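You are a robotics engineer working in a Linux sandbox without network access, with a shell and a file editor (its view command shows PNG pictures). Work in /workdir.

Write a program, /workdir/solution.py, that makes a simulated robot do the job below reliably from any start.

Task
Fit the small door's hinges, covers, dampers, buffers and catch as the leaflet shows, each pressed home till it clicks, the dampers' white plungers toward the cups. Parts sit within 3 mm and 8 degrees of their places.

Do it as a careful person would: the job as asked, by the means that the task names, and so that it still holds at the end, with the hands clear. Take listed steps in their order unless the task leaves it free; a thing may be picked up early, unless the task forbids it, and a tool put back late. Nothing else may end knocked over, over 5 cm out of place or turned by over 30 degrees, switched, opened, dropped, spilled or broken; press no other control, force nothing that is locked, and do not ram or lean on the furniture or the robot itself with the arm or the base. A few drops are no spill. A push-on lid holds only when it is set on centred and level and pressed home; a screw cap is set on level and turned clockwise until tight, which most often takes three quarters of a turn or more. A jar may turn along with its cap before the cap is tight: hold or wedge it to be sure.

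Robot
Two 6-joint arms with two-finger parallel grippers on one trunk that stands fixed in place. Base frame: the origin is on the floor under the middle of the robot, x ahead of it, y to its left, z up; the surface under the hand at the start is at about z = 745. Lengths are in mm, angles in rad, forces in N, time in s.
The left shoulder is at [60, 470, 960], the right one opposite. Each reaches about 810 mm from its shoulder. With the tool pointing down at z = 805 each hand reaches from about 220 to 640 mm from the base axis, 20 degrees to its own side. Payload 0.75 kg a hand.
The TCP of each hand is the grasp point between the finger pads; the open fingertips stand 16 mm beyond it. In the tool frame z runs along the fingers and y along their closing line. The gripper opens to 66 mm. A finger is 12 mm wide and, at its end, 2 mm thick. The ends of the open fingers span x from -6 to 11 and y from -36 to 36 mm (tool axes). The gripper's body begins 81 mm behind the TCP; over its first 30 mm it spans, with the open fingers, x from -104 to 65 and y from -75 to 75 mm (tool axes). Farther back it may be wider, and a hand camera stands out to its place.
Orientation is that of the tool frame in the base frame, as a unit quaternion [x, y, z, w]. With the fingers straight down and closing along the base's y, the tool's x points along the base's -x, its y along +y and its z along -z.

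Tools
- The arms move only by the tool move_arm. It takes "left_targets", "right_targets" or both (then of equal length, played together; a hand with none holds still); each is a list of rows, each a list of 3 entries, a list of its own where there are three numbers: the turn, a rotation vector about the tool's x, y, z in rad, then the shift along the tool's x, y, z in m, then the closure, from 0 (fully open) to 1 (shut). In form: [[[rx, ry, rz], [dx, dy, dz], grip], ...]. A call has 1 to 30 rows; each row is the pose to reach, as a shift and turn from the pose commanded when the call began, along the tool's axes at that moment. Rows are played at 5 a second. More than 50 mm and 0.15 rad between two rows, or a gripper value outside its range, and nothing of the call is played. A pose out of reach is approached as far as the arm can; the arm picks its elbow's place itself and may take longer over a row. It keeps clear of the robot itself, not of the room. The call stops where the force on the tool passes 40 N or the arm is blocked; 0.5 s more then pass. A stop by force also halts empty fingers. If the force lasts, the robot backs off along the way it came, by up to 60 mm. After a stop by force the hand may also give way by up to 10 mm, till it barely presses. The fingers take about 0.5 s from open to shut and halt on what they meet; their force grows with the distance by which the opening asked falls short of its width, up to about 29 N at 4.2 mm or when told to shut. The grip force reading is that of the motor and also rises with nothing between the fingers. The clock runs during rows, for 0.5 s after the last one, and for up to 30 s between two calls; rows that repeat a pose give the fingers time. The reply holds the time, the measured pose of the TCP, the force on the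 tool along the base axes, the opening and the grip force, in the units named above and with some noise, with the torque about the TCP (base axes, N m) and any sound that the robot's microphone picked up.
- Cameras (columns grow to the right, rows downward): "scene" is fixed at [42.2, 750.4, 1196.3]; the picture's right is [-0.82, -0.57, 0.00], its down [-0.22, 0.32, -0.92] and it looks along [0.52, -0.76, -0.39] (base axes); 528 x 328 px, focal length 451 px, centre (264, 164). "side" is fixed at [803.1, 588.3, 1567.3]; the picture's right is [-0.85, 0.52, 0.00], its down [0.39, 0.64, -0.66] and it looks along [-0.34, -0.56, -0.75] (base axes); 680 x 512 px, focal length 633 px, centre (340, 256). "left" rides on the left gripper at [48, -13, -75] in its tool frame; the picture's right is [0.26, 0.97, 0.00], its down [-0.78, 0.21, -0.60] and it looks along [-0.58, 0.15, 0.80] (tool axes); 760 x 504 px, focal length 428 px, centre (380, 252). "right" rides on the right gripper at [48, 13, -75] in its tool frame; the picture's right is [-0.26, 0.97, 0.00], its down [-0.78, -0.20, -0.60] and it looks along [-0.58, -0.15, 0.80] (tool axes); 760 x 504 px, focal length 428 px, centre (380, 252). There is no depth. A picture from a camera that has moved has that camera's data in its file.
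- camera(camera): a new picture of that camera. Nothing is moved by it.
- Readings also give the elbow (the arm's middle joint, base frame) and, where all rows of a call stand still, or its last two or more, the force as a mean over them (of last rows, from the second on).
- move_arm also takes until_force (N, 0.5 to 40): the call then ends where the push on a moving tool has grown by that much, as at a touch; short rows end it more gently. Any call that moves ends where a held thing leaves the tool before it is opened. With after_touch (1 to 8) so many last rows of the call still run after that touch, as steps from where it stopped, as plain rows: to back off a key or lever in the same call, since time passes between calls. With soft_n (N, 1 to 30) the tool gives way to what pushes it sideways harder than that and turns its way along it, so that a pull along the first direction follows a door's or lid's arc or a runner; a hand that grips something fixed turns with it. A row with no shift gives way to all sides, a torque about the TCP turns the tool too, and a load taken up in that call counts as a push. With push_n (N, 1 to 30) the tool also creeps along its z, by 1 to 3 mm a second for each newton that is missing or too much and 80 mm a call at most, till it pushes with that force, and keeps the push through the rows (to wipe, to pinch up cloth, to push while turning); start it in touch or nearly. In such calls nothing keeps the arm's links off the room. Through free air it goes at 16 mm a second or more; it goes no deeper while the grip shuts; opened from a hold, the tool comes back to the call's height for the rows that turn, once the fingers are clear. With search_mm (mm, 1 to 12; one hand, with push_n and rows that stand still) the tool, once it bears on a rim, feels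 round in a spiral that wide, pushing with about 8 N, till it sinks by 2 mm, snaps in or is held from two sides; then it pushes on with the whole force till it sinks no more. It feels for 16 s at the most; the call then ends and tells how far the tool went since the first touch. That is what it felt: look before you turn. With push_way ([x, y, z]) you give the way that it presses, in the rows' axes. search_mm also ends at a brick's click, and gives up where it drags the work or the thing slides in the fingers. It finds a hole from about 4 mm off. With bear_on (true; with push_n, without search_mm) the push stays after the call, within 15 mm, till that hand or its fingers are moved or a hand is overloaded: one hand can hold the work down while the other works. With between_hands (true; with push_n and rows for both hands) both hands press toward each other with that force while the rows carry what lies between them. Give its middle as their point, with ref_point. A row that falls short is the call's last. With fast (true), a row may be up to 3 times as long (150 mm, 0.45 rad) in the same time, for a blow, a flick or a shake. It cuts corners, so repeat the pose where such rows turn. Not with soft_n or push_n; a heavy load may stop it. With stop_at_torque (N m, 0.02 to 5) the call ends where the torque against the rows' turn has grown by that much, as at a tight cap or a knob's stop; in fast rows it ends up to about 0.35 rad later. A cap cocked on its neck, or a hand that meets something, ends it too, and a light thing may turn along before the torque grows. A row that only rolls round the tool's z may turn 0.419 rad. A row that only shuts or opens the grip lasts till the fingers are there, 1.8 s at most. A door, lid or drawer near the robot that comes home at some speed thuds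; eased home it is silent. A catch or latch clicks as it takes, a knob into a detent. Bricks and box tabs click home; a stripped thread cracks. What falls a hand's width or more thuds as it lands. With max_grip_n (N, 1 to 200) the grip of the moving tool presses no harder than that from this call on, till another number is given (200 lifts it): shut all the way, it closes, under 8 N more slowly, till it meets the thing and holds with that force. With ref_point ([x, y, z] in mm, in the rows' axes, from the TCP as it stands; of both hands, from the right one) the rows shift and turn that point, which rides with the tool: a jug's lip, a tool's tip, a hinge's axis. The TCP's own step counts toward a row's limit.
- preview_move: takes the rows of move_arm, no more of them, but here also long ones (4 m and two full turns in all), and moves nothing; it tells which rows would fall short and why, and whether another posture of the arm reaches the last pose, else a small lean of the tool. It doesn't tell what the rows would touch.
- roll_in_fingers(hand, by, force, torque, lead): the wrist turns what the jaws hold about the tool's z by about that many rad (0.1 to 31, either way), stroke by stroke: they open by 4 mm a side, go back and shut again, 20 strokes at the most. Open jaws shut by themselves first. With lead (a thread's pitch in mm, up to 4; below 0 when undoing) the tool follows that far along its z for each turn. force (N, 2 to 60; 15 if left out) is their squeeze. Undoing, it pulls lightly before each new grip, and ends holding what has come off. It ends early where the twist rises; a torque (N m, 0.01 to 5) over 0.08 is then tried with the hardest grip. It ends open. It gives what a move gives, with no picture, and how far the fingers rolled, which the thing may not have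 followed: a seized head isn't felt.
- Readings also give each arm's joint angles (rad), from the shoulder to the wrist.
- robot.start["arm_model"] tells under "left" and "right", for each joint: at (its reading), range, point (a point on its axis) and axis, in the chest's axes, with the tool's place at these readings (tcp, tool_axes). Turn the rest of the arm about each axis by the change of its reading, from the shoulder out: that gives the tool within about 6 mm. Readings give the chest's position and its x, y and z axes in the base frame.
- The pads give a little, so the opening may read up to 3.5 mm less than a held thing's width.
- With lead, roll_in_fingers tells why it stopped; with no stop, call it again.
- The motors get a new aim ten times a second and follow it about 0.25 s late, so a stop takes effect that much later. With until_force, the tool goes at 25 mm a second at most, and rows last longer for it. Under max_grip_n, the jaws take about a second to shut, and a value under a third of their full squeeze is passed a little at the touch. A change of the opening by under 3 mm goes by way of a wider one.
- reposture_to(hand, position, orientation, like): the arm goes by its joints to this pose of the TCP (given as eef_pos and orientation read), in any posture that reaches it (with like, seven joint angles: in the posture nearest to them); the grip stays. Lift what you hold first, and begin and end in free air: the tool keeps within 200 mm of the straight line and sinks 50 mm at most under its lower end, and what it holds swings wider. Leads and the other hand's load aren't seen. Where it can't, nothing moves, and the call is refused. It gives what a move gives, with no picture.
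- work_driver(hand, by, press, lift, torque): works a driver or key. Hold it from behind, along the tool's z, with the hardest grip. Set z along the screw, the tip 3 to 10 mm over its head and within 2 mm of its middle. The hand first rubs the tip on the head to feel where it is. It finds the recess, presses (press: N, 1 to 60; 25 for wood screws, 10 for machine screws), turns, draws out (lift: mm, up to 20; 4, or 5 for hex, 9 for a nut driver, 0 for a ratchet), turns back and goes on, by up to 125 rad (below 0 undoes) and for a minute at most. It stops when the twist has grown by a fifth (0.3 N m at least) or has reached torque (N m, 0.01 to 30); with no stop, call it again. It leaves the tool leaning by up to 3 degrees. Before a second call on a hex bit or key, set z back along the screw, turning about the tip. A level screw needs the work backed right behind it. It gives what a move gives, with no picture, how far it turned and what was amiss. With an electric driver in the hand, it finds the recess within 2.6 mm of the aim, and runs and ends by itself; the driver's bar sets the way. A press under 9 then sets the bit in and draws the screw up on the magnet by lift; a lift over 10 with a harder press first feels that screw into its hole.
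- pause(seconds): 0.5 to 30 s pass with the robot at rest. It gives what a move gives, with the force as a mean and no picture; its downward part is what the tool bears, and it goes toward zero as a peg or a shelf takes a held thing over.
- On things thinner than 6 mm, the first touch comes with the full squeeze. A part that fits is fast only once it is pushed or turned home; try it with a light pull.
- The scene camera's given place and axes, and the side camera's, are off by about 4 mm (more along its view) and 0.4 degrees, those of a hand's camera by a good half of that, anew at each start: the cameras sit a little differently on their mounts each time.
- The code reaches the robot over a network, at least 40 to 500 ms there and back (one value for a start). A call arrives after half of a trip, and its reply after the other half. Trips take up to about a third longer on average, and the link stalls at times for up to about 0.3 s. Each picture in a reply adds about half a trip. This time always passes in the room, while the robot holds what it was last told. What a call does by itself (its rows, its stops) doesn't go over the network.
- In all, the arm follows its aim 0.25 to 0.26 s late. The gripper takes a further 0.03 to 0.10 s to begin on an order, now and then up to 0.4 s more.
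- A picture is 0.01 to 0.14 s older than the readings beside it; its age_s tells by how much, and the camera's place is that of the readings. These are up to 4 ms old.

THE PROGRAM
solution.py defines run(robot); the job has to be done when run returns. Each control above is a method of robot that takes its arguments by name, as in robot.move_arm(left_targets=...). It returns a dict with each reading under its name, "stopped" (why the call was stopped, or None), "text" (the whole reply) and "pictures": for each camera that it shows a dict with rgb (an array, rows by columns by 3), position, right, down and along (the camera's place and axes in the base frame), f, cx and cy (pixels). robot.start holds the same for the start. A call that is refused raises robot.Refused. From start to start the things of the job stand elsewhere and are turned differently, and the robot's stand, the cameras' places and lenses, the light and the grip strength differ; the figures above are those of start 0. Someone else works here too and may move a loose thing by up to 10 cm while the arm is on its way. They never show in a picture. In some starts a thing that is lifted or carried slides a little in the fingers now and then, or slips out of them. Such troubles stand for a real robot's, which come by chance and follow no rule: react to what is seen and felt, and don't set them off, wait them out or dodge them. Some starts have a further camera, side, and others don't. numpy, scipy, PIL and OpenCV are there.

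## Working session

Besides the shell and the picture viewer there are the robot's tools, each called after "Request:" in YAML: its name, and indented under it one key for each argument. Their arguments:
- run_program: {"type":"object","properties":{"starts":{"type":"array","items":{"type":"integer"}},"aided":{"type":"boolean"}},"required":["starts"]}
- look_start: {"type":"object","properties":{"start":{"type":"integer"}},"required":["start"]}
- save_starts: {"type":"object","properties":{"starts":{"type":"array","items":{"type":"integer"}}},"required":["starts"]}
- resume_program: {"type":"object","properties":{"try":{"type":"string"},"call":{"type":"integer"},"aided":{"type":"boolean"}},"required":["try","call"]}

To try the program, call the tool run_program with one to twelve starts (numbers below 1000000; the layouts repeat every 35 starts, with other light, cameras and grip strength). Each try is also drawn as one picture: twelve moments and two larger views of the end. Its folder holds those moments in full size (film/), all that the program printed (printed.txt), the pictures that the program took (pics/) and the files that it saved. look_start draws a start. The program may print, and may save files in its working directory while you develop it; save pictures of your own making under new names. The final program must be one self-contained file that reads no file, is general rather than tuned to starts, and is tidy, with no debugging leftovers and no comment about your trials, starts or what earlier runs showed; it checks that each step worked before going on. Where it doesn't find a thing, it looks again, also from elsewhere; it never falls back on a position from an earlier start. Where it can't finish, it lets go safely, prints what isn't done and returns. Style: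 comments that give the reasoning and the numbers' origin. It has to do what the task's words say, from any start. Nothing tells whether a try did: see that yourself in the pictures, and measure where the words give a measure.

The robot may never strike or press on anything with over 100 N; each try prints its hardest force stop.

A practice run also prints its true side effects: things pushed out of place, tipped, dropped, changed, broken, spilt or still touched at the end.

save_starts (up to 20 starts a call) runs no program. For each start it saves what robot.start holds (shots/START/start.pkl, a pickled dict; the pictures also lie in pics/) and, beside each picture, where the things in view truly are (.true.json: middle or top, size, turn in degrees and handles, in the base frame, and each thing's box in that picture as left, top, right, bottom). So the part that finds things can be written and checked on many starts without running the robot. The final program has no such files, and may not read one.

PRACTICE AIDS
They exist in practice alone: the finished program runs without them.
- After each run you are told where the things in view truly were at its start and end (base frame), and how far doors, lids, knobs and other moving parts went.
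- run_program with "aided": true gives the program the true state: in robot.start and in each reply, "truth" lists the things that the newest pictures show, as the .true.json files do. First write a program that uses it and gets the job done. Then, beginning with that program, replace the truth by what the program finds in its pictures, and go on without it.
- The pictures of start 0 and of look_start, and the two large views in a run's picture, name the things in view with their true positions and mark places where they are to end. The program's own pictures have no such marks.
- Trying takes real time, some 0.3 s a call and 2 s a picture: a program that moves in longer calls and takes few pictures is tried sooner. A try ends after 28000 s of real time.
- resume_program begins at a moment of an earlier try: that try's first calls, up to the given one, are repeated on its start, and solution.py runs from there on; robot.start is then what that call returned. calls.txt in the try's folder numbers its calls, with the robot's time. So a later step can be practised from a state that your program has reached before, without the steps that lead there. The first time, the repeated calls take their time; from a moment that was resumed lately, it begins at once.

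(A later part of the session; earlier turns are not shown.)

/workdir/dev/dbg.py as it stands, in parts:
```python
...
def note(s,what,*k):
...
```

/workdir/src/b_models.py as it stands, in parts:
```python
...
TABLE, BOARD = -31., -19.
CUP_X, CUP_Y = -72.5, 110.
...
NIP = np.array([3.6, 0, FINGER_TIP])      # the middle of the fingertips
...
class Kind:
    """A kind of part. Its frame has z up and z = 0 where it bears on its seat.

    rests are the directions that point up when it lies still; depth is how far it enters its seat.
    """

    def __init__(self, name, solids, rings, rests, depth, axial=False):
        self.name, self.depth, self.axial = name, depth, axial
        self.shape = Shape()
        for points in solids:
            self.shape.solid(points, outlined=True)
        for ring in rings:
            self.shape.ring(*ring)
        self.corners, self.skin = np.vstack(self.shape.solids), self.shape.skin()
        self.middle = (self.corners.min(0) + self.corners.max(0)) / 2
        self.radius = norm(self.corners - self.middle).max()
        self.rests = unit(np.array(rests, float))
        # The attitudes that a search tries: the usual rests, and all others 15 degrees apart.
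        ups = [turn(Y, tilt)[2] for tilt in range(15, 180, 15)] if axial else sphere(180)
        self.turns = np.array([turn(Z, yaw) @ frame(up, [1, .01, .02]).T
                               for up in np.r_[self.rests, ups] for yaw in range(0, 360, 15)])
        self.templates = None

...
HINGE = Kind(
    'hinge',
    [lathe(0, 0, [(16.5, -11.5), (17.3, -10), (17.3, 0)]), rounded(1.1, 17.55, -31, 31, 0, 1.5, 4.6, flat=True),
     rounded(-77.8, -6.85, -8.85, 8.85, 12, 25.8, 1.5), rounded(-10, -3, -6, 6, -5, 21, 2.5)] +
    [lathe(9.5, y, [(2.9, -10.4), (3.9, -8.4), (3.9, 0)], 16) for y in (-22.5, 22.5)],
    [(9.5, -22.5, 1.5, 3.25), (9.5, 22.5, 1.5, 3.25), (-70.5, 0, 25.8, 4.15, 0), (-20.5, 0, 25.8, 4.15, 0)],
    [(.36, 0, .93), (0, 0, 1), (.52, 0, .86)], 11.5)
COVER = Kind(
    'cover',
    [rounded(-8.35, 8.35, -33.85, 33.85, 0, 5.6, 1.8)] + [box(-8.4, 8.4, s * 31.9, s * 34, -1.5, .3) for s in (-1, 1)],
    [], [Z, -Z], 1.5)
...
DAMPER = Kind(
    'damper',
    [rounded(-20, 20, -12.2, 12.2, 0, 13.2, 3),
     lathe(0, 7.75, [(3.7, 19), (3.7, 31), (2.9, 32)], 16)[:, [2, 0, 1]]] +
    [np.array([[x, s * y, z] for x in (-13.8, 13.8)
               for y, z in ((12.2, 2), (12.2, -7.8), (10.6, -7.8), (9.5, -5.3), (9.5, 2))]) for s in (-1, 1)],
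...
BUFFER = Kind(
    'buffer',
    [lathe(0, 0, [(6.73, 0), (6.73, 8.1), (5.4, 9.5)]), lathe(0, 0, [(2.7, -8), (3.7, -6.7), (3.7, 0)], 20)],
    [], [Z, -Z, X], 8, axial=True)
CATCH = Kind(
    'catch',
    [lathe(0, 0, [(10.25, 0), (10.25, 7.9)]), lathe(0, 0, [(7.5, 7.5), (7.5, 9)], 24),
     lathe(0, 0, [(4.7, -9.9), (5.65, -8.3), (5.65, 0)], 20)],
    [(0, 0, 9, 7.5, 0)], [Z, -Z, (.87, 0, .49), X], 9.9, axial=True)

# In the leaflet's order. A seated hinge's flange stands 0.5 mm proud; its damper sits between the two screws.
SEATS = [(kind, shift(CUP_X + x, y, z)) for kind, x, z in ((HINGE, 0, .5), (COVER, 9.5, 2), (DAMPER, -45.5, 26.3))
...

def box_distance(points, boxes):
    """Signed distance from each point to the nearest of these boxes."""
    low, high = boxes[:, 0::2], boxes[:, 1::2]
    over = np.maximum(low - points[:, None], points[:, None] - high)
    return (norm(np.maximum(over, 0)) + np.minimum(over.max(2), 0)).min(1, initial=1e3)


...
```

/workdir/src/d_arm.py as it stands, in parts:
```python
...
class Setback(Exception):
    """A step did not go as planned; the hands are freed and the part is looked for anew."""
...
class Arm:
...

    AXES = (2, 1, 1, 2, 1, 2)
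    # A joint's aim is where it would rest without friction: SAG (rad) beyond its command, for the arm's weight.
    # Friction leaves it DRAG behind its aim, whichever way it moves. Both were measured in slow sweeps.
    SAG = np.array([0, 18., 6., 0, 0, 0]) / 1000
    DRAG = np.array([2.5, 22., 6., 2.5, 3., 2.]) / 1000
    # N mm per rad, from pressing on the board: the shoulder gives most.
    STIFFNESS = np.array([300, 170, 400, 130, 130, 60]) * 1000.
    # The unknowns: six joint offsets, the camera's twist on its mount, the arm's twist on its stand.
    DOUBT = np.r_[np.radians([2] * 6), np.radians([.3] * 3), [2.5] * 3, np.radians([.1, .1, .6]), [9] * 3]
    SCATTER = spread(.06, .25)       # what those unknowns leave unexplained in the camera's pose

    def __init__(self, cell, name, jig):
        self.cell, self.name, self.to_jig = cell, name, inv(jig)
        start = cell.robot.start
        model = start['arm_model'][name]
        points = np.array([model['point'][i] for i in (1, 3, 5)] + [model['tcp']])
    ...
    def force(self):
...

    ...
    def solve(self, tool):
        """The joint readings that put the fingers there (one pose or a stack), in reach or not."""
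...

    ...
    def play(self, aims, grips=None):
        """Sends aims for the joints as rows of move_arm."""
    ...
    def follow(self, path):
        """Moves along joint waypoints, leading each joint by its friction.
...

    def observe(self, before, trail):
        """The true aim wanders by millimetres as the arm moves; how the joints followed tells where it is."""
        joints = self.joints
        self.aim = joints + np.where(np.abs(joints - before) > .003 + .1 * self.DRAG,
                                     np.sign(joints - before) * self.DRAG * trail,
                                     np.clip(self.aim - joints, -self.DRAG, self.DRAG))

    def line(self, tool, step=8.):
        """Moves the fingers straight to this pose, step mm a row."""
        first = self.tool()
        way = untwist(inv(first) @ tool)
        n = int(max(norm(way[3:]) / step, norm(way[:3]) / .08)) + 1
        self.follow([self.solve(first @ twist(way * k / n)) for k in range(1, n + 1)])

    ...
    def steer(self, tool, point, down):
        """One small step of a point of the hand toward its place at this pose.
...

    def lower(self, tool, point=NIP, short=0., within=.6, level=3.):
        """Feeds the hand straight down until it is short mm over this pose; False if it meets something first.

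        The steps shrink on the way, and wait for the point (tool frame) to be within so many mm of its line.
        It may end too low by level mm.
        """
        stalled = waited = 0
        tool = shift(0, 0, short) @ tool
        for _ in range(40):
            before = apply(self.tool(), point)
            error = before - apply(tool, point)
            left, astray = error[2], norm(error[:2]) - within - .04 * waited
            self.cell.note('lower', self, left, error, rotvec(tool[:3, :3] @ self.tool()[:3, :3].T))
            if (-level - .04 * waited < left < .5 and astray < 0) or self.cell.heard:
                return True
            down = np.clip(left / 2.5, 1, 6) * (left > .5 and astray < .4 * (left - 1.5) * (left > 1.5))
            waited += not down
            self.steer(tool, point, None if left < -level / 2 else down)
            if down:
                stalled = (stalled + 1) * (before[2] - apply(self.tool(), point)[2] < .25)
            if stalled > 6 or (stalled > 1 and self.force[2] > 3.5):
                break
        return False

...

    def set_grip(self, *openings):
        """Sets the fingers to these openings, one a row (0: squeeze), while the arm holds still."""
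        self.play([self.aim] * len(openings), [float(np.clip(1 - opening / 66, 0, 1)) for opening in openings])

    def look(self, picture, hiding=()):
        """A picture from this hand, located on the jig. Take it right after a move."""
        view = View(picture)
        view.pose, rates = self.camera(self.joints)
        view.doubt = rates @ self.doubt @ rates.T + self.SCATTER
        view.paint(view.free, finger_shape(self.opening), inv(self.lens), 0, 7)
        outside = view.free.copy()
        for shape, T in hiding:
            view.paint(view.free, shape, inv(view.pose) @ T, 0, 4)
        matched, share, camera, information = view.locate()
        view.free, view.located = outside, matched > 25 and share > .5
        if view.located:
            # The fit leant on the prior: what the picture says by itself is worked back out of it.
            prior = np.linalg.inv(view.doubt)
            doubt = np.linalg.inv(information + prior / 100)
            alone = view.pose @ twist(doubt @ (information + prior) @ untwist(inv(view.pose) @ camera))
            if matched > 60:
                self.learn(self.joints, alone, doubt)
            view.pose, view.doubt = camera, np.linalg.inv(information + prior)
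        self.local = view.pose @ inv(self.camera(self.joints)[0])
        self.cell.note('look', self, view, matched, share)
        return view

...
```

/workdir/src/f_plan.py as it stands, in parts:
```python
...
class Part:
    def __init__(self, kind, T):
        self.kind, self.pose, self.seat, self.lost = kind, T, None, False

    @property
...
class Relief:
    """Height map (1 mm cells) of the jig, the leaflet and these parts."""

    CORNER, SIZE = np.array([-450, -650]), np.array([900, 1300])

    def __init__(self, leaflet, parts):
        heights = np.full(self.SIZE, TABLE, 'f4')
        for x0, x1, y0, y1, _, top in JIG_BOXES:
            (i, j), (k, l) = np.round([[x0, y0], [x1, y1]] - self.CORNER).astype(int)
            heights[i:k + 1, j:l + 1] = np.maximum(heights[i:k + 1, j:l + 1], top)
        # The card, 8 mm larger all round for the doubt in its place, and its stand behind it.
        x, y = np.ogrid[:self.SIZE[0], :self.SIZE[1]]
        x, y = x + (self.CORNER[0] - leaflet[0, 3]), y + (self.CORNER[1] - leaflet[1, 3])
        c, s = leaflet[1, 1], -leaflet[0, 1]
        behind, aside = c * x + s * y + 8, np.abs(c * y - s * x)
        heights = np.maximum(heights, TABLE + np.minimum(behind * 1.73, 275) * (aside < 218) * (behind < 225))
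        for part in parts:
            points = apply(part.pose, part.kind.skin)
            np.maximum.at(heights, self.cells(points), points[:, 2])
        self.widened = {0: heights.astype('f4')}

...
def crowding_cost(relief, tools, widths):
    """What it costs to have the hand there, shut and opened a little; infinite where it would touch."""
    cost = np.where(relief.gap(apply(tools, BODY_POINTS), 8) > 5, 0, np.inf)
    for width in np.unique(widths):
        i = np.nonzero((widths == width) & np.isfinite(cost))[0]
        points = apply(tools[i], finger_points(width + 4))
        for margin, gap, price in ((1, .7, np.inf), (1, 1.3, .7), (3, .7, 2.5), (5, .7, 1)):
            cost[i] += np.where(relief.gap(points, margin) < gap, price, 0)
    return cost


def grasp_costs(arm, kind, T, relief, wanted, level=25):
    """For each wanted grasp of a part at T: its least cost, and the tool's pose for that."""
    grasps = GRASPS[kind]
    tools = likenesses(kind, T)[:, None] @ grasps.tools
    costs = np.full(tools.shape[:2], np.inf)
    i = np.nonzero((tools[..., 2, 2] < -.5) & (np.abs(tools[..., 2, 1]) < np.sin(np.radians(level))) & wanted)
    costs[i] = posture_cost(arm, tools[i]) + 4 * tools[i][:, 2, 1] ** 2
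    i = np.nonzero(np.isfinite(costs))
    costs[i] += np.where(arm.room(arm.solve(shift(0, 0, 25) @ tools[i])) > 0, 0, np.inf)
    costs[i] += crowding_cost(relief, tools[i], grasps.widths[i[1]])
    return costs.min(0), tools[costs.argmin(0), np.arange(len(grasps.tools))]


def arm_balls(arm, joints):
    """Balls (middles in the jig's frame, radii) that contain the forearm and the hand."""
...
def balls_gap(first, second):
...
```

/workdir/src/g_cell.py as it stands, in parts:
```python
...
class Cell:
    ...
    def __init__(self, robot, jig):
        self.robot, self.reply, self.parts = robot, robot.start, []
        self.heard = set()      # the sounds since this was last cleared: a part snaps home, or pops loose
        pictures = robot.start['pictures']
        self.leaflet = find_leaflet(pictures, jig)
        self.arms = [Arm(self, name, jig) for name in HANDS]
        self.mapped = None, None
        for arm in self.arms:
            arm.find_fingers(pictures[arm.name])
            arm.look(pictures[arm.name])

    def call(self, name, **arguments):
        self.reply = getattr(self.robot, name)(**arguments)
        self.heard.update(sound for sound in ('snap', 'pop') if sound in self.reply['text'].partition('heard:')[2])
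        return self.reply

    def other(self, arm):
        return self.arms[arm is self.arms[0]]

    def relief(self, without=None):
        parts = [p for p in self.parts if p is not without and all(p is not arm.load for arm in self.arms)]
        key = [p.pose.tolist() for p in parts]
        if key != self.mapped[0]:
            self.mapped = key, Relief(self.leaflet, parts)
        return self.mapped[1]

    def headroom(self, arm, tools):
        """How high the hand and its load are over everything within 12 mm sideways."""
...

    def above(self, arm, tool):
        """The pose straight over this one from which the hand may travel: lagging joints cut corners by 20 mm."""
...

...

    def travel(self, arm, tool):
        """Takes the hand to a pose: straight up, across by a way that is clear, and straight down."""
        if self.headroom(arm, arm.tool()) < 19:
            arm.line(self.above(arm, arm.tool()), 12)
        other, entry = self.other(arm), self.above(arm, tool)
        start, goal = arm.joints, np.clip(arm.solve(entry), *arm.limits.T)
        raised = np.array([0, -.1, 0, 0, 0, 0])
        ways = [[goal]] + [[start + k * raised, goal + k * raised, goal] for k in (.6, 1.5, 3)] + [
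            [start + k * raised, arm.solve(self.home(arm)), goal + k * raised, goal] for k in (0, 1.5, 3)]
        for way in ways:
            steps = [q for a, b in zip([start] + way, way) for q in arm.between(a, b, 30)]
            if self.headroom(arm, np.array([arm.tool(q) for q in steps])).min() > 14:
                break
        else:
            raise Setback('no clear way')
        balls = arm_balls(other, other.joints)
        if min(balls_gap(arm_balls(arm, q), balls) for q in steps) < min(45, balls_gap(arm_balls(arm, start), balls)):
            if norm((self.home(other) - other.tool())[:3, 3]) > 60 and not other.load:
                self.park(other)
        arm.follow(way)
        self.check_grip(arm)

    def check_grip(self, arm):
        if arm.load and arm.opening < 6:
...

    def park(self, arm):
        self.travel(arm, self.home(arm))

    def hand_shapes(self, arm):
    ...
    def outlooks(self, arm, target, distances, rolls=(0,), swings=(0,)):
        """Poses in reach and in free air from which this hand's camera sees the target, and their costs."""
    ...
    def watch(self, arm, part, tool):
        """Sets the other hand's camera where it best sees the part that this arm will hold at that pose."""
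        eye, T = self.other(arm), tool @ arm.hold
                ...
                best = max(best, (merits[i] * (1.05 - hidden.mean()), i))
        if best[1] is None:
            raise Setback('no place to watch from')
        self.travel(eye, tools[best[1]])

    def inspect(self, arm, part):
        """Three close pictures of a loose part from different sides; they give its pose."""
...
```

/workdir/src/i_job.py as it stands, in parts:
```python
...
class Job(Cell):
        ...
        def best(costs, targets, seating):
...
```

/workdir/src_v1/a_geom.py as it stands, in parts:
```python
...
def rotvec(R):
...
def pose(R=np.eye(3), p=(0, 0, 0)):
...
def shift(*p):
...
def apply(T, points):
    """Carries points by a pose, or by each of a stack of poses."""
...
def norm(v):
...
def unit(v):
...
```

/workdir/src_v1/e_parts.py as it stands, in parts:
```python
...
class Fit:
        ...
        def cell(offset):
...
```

```bash
cd /workdir && cp -r src src_v2 && python - <<'EOF'
import re
def sub(path,a,b):
    s=open(path).read(); assert s.count(a)==1,(path,a,s.count(a)); open(path,'w').write(s.replace(a,b))
def between(path,a,b,new):
    s=open(path).read(); i=s.index(a); j=s.index(b,i) if b else len(s); open(path,'w').write(s[:i]+new+s[j:])

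p='src/d_arm.py'
between(p,'    def observe(','    def line(','''    def observe(self, before, trail):
        """The true aim wanders by millimetres as the arm moves; in free air, how the joints followed tells where it is."""
        joints = self.joints
        if self.force[2] < self.TOUCH - 1:
            self.aim = joints + np.where(np.abs(joints - before) > .003 + .1 * self.DRAG,
                                         np.sign(joints - before) * self.DRAG * trail,
                                         np.clip(self.aim - joints, -self.DRAG, self.DRAG))

''')
between(p,'    def lower(','    def set_grip(','''    def lower(self, tool, point=NIP, short=0., within=.6, level=None):
        """Feeds the hand straight down until it is short mm over this pose; False if it meets something first.

        The steps shrink on the way, and wait for the point (tool frame) to be within so many mm of its line.
        With a level, a hand that is too low by that many mm is raised again; without, 3 mm too low will do.
        """
        stalled = waited = 0
        tool = shift(0, 0, short) @ tool
        for _ in range(40):
            before = apply(self.tool(), point)
            error = before - apply(tool, point)
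            left, astray = error[2], norm(error[:2]) - within - .04 * waited
            self.cell.note('lower', self, left, error, rotvec(tool[:3, :3] @ self.tool()[:3, :3].T))
            if self.cell.heard or (-(level or 3) - .04 * waited < left < .5 and astray < 0) or (left < -3 and not level):
                return True
            if stalled > 6 or self.force[2] > self.TOUCH + 2 * (not stalled):
                break
            down = np.clip(left / 2.5, 1, 6) * (left > .5 and astray < .4 * (left - 1.5) * (left > 1.5))
            waited += not down
            self.steer(tool, point, None if level and left < -level / 2 else down)
            stalled = (stalled + bool(down) or .5) * (before[2] - apply(self.tool(), point)[2] < .25)
        return False

    def press(self, point, most):
        """Presses this point of the hand straight down, 1.5 N more at a time, until a sound is heard or it is most N.

        Each joint's aim is moved by what that force asks of its spring, so that no push goes sideways.
        """
        sank = spent = 0
        while not self.cell.heard and self.force[2] < most and spent < 2 * most + 15:
            before, rates = apply(self.tool(), point)[2], self.rates(point)
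            more = 1.5 if sank < .6 else .5
            aim = self.aim + np.linalg.solve(rates, [0, 0, 0, 0, 0, -sank]) - rates[5] * more / self.STIFFNESS
            self.play(self.between(self.aim, aim, 5.) + [aim] * 2)
            sank, spent = max(before - apply(self.tool(), point)[2], 0), spent + more
            self.cell.note('press', self, spent, sank)

''')
sub(p,"    # The unknowns: six","    TOUCH = 4.      # N: in free air the upward force reads within 3 of zero\n    # The unknowns: six")

p='src/f_plan.py'
sub(p,'''        self.kind, self.pose, self.seat, self.lost = kind, T, None, False
''','''        self.kind, self.pose = kind, T
        self.lost = self.fast = False      # not where it was last seen; snapped into a seat
        self.pokes = 0                     # how often it has been pressed since it was put down
''')
sub(p,'''    def __init__(self, leaflet, parts):
        heights = np.full(self.SIZE, TABLE, 'f4')
''','''    def __init__(self, jig, leaflet, parts):
        heights = np.full(self.SIZE, TABLE, 'f4')
        x, y = np.ogrid[:self.SIZE[0], :self.SIZE[1]]
        x, y = x + self.CORNER[0], y + self.CORNER[1]
        # The robot's own platform and its arms' stands, as preview_move shows them.
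        ahead, aside = (row[0] * x + row[1] * y + row[3] for row in jig[:2])
        heights[ahead < 236] = 850 - jig[2, 3]
        heights[(ahead < 225) & (np.abs(np.abs(aside) - 470) < 115)] = 970 - jig[2, 3]
''')
sub(p,'''        x, y = np.ogrid[:self.SIZE[0], :self.SIZE[1]]
        x, y = x + (self.CORNER[0] - leaflet[0, 3]), y + (self.CORNER[1] - leaflet[1, 3])
''','''        x, y = x - leaflet[0, 3], y - leaflet[1, 3]
''')
sub(p,'"""Height map (1 mm cells) of the jig, the leaflet and these parts."""','"""Height map (1 mm cells) of the robot\'s platform, the jig, the leaflet and these parts."""')
sub(p,"def grasp_costs(arm, kind, T, relief, wanted, level=25):","def grasp_costs(arm, kind, T, relief, wanted):")
sub(p,"(np.abs(tools[..., 2, 1]) < np.sin(np.radians(level))) & wanted)","(np.abs(tools[..., 2, 1]) < .7) & wanted)")
sub(p,"+ 4 * tools[i][:, 2, 1] ** 2","+ 6 * tools[i][:, 2, 1] ** 2")
sub(p,"((1, .7, np.inf), (1, 1.3, .7), (3, .7, 2.5), (5, .7, 1))","((1, .7, np.inf), (1, 1.3, .4), (1, 2, .5), (3, .7, 2.5), (5, .7, 1))")

p='src/b_models.py'
between(p,"# In the leaflet's order.","def box_distance",'''class Seat:
    """Where a part belongs."""

    def __init__(self, kind, x, y, z):
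        self.kind, self.pose, self.tries = kind, shift(x, y, z), 0
        self.name = ('the left ' if y > 0 else 'the right ' if y < 0 else 'the ') + kind.name


def seats():
    """In the leaflet's order. The cover stands a little off the cup; the damper sits between the arm's two screws."""
    return [Seat(kind, x, side * y, z) for kind, x, y, z in (
        (HINGE, CUP_X, CUP_Y, .2), (COVER, CUP_X + 12.2, CUP_Y, 2), (DAMPER, CUP_X - 45.5, CUP_Y, 26.3),
        (BUFFER, 73, 155, 0)) for side in (1, -1)] + [Seat(CATCH, 73, 0, 0)]


''')
sub(p,'''    rests are the directions that point up when it lies still; depth is how far it enters its seat.
''','''    rests are the directions that point up when it lies still; depth is how far it enters its seat;
    plain is the share of its outline that pictures show at the least (the hinge mirrors its surroundings).
''')
sub(p,"rests, depth, axial=False):\n        self.name, self.depth, self.axial = name, depth, axial","rests, depth, plain=.7, axial=False):\n        self.name, self.depth, self.plain, self.axial = name, depth, plain, axial")
sub(p,"(.52, 0, .86)], 11.5)","(.52, 0, .86)], 11.5, .55)")

p='src/g_cell.py'
sub(p,"self.robot, self.reply, self.parts = robot, robot.start, []","self.robot, self.reply, self.jig, self.parts = robot, robot.start, jig, []")
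sub(p,"Relief(self.leaflet, parts)","Relief(self.jig, self.leaflet, parts)")
between(p,'    def call(','    def other(','''    def call(self, name, **arguments):
        self.reply = getattr(self.robot, name)(**arguments)
        sounds = self.reply['text'].partition('heard:')[2]
        self.heard.update(sound for sound in ('snap', 'pop') if sound in sounds)
        if 'pop' in sounds:      # a part near a hand has come loose
            for part in self.parts:
                part.fast &= all(norm(arm.tool()[:3, 3] - part.middle) > 110 for arm in self.arms)
        return self.reply

''')
between(p,'    def travel(','    def check_grip(','''    def way(self, arm, goal):
        """Joint waypoints to the goal that keep clear of the table's things and of the other arm, or None."""
        start, home, other = arm.joints, arm.solve(self.home(arm)), self.other(arm)
        balls = arm_balls(other, other.joints)
        least = min(25, balls_gap(arm_balls(arm, start), balls) - 3)
        raised = np.array([0, -.1, 0, 0, 0, 0])
        aside = np.array([.15 * arm.side, 0, 0, 0, 0, 0])
        for way in [[goal]] + [[start + k * raised, goal + k * raised, goal] for k in (.6, 1.5, 3)] + [
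                [start + step, *stops, goal + step, goal] for k in (0, 1.5, 3) for stops in ([], [home])
                for step in (k * raised, k * raised + aside)]:
            way = np.clip(way, *arm.limits.T)
            steps = [q for a, b in zip([start, *way], way) for q in arm.between(a, b, 30)]
            if self.headroom(arm, np.array([arm.tool(q) for q in steps])).min() > 14 and \\
                    min(balls_gap(arm_balls(arm, q), balls) for q in steps) > least:
                return way
        return None

    def travel(self, arm, tool, polite=False):
        """Takes the hand straight up if need be, and across to this pose or to a safe height over it.

        An empty other hand that is in the way is sent home, unless this one is to be polite.
        """
        if self.headroom(arm, arm.tool()) < 19:
            arm.line(self.above(arm, arm.tool()), 12)
        other, goal = self.other(arm), arm.solve(self.above(arm, tool))
        gap = balls_gap(arm_balls(arm, arm.solve(tool)), arm_balls(other, other.joints))
        way = self.way(arm, goal)
        if not polite and not other.load and (way is None or len(way) > 3 or gap < 45):
            self.park(other)
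            way = self.way(arm, goal)
        if way is None:
            raise Setback('no clear way')
        arm.follow(way)
        self.check_grip(arm)

''')
sub(p,'''        self.travel(arm, self.home(arm))
''','''        if norm((self.home(arm) - arm.tool())[:3, 3]) > 30:
            self.travel(arm, self.home(arm), True)
''')
sub(p,'''        """Sets the other hand's camera where it best sees the part that this arm will hold at that pose."""''',
'''        """Sets the other hand's camera where it best sees the part that this arm will hold at that pose, if it can."""''')
sub(p,'''        if best[1] is None:
            raise Setback('no place to watch from')
        self.travel(eye, tools[best[1]])
''','''        if best[1] is None or self.way(eye, eye.solve(tools[best[1]])) is None:
            return False
        self.travel(eye, tools[best[1]], True)
        return True
''')
between(p,'    def inspect(',None,'''    def inspect(self, point, part=None):
        """Three close pictures of a place from different sides, by the arm that has the best view."""
        choices = []
        for arm in self.arms:
            tools, costs = self.outlooks(arm, point, (180, 220, 270, 340), range(-90, 91, 30), (-40, 0, 40))
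            lines = (tools @ arm.lens)[:, :3, 3] - point
            costs = .3 * costs + norm(lines) / 100 + 6 * np.maximum(.6 - unit(lines)[:, 2], 0)
            chosen, total = [], 0
            for _ in range(3 * (len(costs) > 0)):
                chosen.append(costs.argmin())
                total += costs.min()
                costs = costs + 3 * np.exp(-(norm(unit(lines) - unit(lines[chosen[-1]])) / .6) ** 2)
            chosen.sort(key=lambda i: arm.solve(tools[i])[5] * (1 if arm.joints[5] < 0 else -1))
            if chosen:
                choices.append((total - .002 * arm.side * point[1], arm, tools[chosen]))
        if not choices:
            raise Setback('no place to look from')
        _, arm, tools = min(choices, key=lambda choice: choice[0])
        arm.open_wide()
        views = []
        for tool in tools:
            self.travel(arm, tool)
            views.append(self.look(arm, part))
        return views
''')
p='src/d_arm.py'
sub(p,"    def look(self, picture","""    def open_wide(self):
        \"\"\"Fingers that are nearly shut hide most of the hand camera's picture.\"\"\"
        if self.opening < 25:
            self.set_grip(30)

    def look(self, picture""")
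EOF
sed -n 1,200p src/c_view.py | sed -n 1,188p
```

```text
# ---------------------------------------------------------------- pictures

def robust(residual, scale):
    return 1 / (1 + (residual / scale) ** 2) ** 2


class View:
    """One picture, with the camera's pose in the jig's frame and that pose's covariance."""

    SPACING = 4.      # pixels between edge samples that count as independent

    def __init__(self, picture):
        self.rgb, self.focal = picture['rgb'], picture['f']
        self.centre = np.array([picture['cx'], picture['cy']]) - .5
        self.image = cv2.GaussianBlur(self.rgb.astype('f4'), (0, 0), .7)
        self.free = np.zeros(self.rgb.shape[:2], 'u1')      # pixels that may be measured
        self.free[4:-4, 4:-4] = 1
        self.pose = pose(frame(picture['along'], picture['right']), picture['position'])
        self.doubt = spread(.5, 5)
        self.blockers = []       # (shape, pose in the camera's frame) of what may stand in the way
        self.slopes = self.scenery = None

    def pixels(self, points):
        return self.focal * points[..., :2] / np.maximum(points[..., 2:], 1e-3) + self.centre

    def project(self, points):
        return self.pixels(apply(inv(self.pose), points))

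    def ray(self, pixel):
        return self.pose[:3, :3] @ unit(np.r_[pixel - self.centre, self.focal])

    def usable(self, pixels):
        height, width = self.free.shape
        return self.free[np.clip(pixels[..., 1] + .5, 0, height - 1).astype(int),
                         np.clip(pixels[..., 0] + .5, 0, width - 1).astype(int)] > 0

    def paint(self, canvas, shape, T, value=1, margin=0, to_canvas=lambda pixels: pixels):
        """Fills the outline of the shape, which stands at T in the camera's frame."""
        for corners in shape.solids:
            seen = apply(T, corners)
            if seen[:, 2].min() > 1:
                hull = cv2.convexHull((to_canvas(self.pixels(seen)) * 8).astype('i4'))
                cv2.fillConvexPoly(canvas, hull, value, cv2.LINE_8, 3)
                if margin:
                    cv2.polylines(canvas, [hull], True, value, 2 * margin, cv2.LINE_8, 3)

    def samples(self, shape, T, blockers=()):
        """The edge samples in sight: point, pixel, normal, whether that points to the bright side, weight."""
        rows = shape.edges(T, self.focal, self.SPACING)
        seen = apply(T, rows[:, :3])
        rows = rows[(seen[:, 2] > 10) & self.usable(self.pixels(seen))]
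        rows = rows[~shape.hides(rows[:, :3], inv(T)[:3, 3])]
        for other, place in blockers:
            rows = rows[~other.hides(apply(inv(place) @ T, rows[:, :3]), inv(place)[:3, 3], -.4)]
        seen = apply(T, rows[:, :3])
        pixel = self.pixels(seen)
        along = (self.pixels(seen + .01 * rows[:, 3:6] @ T[:3, :3].T) - pixel) * 100
        bright = self.pixels(seen + .01 * rows[:, 6:9] @ T[:3, :3].T) - pixel
        normal = unit(along[:, ::-1] * [1, -1])
        normal[(bright * normal).sum(1) < 0] *= -1
        weight = rows[:, 12] * np.minimum(norm(along) / self.SPACING, 1)
        return seen, pixel, normal, rows[:, 6:9].any(1), weight

    def find_edges(self, pixel, normal, signed, reach):
        """Offset along each normal to the likeliest edge within about reach pixels, and its contrast."""
        per_pixel = 2 if reach < 5 else 1
        steps = np.arange(-int(reach + 2.5) * per_pixel, int(reach + 2.5) * per_pixel + 1) / per_pixel
        spots = (pixel[:, None] + steps[:, None] * normal[:, None]).astype('f4')
        aside = (normal[:, ::-1] * [1, -1]).astype('f4')[:, None]
        colour = sum(cv2.remap(self.image, spots + d * aside, None, cv2.INTER_LINEAR,
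                               borderMode=cv2.BORDER_REPLICATE) for d in (-1.2, 0, 1.2)) / 3
        change = (colour[:, 2 * per_pixel:] - colour[:, :-2 * per_pixel]) / 2
        grey = change.mean(2)
        tint = 1.2 * norm(change - grey[..., None])
        contrast = np.where(signed[:, None] & (grey < 0), tint * (grey > -tint), np.hypot(grey, tint))
        contrast *= self.usable(spots[:, per_pixel:-per_pixel])
        before, here, after = contrast[:, :-2], contrast[:, 1:-1], contrast[:, 2:]
        steps = steps[per_pixel + 1:-per_pixel - 1]
        merit = ((here >= before) & (here > after)) * here / (here + 6) * np.exp(-.5 * (steps / (.8 * reach)) ** 2)
        best = np.arange(len(pixel)), merit.argmax(1)
        a, b, c = before[best], here[best], after[best]
        peak = np.clip(.5 * (a - c) / np.minimum(a - 2 * b + c, -1e-6), -.5, .5)
        return steps[best[1]] + peak / per_pixel, b * (merit[best] > 0)

    def measure(self, shape, T, reach, blockers=()):
        """Linear equations for a twist of the shape in the camera's frame.

        Gives their rows, their right sides (pixels), their weights, and the
        weight that they would have in all if every edge were found.
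        """
        seen, pixel, normal, signed, weight = self.samples(shape, T, blockers)
        if len(seen) == 0:
            return np.zeros((0, 6)), np.zeros(0), np.zeros(0), 0.
        offset, contrast = self.find_edges(pixel, normal, signed, reach)
        rate = np.c_[normal, -(normal * seen[:, :2]).sum(1) / seen[:, 2]] * self.focal / seen[:, 2:]
        return np.c_[np.cross(seen, rate), rate], offset, weight * contrast ** 2 / (contrast ** 2 + 9), weight.sum()

    def glance(self, seen, normal, weight):
        """Rough match of edge samples in many placings at once (placings x samples x 3)."""
        if self.slopes is None:
            grey = cv2.resize(self.image.mean(2), None, fx=.5, fy=.5, interpolation=cv2.INTER_AREA)
            free = cv2.resize(self.free.astype('f4'), grey.shape[::-1]) > .99
            gx, gy = cv2.Scharr(grey, -1, 1, 0) / 32, cv2.Scharr(grey, -1, 0, 1) / 32
            size = np.hypot(gx, gy) + 1e-6
            self.slopes = []
            for way in np.arange(12) * np.pi / 6:
                match = np.maximum((gx * np.cos(way) + gy * np.sin(way)) / size, 0) ** 8 * free / (1 + 36 / size ** 2)
                match = cv2.GaussianBlur(cv2.dilate(match.astype('f4'), np.ones((3, 3))), (0, 0), 1.5)
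                self.slopes.append((match - .7 * cv2.blur(match, (25, 25))) * free)
            self.slopes = np.array(self.slopes)
        pixel = np.clip(self.pixels(seen) / 2 + .25, 0, np.array(self.slopes.shape[:0:-1]) - 1).astype(int)
        way = np.round(np.arctan2(normal[:, 1], normal[:, 0]) * 6 / np.pi).astype(int) % 12
        return self.slopes[way, pixel[..., 1], pixel[..., 0]] @ weight

    def backdrop(self):
        """At half size: the point of the bare jig or table behind each pixel, and where they show edges themselves."""
        if self.scenery is None:
            rows, columns = np.mgrid[.5:self.free.shape[0]:2, .5:self.free.shape[1]:2]
            rays = np.dstack([columns - self.centre[0], rows - self.centre[1], np.full(rows.shape, self.focal)])
            rays, eye = rays @ self.pose[:3, :3].T + 1e-6, self.pose[:3, 3]
            depth = (TABLE - eye[2]) / np.minimum(rays[..., 2], -1)
            rates, face = (1 / rays).astype('f4').transpose(2, 0, 1).copy(), np.zeros(rows.shape, 'u1')
            for i, size in enumerate(JIG_BOXES):
                ends = [[rate * np.float32(end - at) for end in size[2 * k:2 * k + 2]]
                        for k, (rate, at) in enumerate(zip(rates, eye))]
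                entries = np.array([np.minimum(*pair) for pair in ends])
                entry = entries.max(0)
                hit = (entry > 0) & (entry < depth) & (entry < np.min([np.maximum(*pair) for pair in ends], 0))
                depth[hit], face[hit] = entry[hit], 3 * i + 1 + entries[:, hit].argmax(0)
            ground = eye + depth[..., None] * rays
            x, y = ground[..., 0], np.abs(ground[..., 1])
            face[(np.abs(x) < 42.8) & (y < 128) & (ground[..., 2] > -1)] = 255
            lines = cv2.morphologyEx(face, cv2.MORPH_GRADIENT, np.ones((3, 3))) > 0
            for hx, hy, top, r in JIG_HOLES:
                out = np.hypot(x - hx, y - hy) - r
                lines |= (np.abs(ground[..., 2] - top) < .5) & (out < 2 * depth) & (out > -5)
            lines |= (np.abs(x - 70) < 13) & (np.abs(ground[..., 1] - 280) < 72)      # lettering on the board
            self.scenery = ground, lines
        return self.scenery

    def crop(self, image, point, size, mm):
        """A square of a picture-sized (or half-sized) image round a point, at this many mm per pixel."""
        seen = apply(inv(self.pose), point)
        part = image.shape[1] / self.free.shape[1]
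        scale = mm * self.focal / seen[2] * part
        corner = (self.pixels(seen) + .5) * part - .5 - scale * (size - 1) / 2
        if scale > 1.3:
            image = cv2.GaussianBlur(image, (0, 0), .4 * scale)
        return cv2.warpAffine(image, np.c_[np.eye(2) * scale, corner], (size, size),
                              flags=cv2.INTER_LINEAR | cv2.WARP_INVERSE_MAP), scale

    def settle(self, shape, first, expected, doubt, reaches):
        """Fits the camera's pose to a shape, from a first guess and with a prior.

        Gives the weight of the edges that matched, their share of all, the pose,
        and the information that the picture alone holds about it.
        """
        prior, camera = np.linalg.inv(doubt), first
        for reach in reaches:
            rows, offset, weight, total = self.measure(shape, inv(camera), reach)
            error, step = untwist(inv(camera) @ expected), np.zeros(6)
            for scale in (1, .6, .4):
                weighted = rows.T * (.5 * weight * robust(offset - rows @ step, max(scale * reach, .9)))
                step = np.linalg.solve(weighted @ rows + prior, weighted @ offset - prior @ error)
            camera = camera @ inv(twist(step))
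        matched = weight @ np.exp(-.5 * ((offset - rows @ step) / .8) ** 2)
        return matched, matched / max(total, 1), camera, weighted @ rows

    def locate(self):
        """Fits the camera to the jig. While its pose is in much doubt, many turns of it are tried."""
        blur = np.sqrt(self.doubt.diagonal()[:3].max() + self.doubt.diagonal()[3:].max() / 250 ** 2)
        guesses, reaches = [self.pose], (6, 4, 2, 2)
        seen, _, normal, _, weight = self.samples(JIG, inv(self.pose))
        if blur * self.focal > 3 and len(seen) > 20:
            few = slice(None, None, max(1, len(seen) // 250))
            side = np.arange(-10, 11) * min(.012, blur / 3.5)
            turns = np.array(list(itertools.product(side, side, side[1::3])))
            score = self.glance(np.array([seen[few] @ rot(t).T for t in turns]), normal[few], weight[few])
            reaches = (12, 8) + reaches
            for _ in range(6 if blur > .015 else 2):
                best = turns[score.argmax()]
                score[np.abs((turns - best) * [1, 1, .4]).max(1) < .025] = -np.inf
                guesses.append(self.pose @ pose(rot(-best)))
        return max((self.settle(JIG, g, self.pose, self.doubt, reaches) for g in guesses), key=lambda fit: fit[0])
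```

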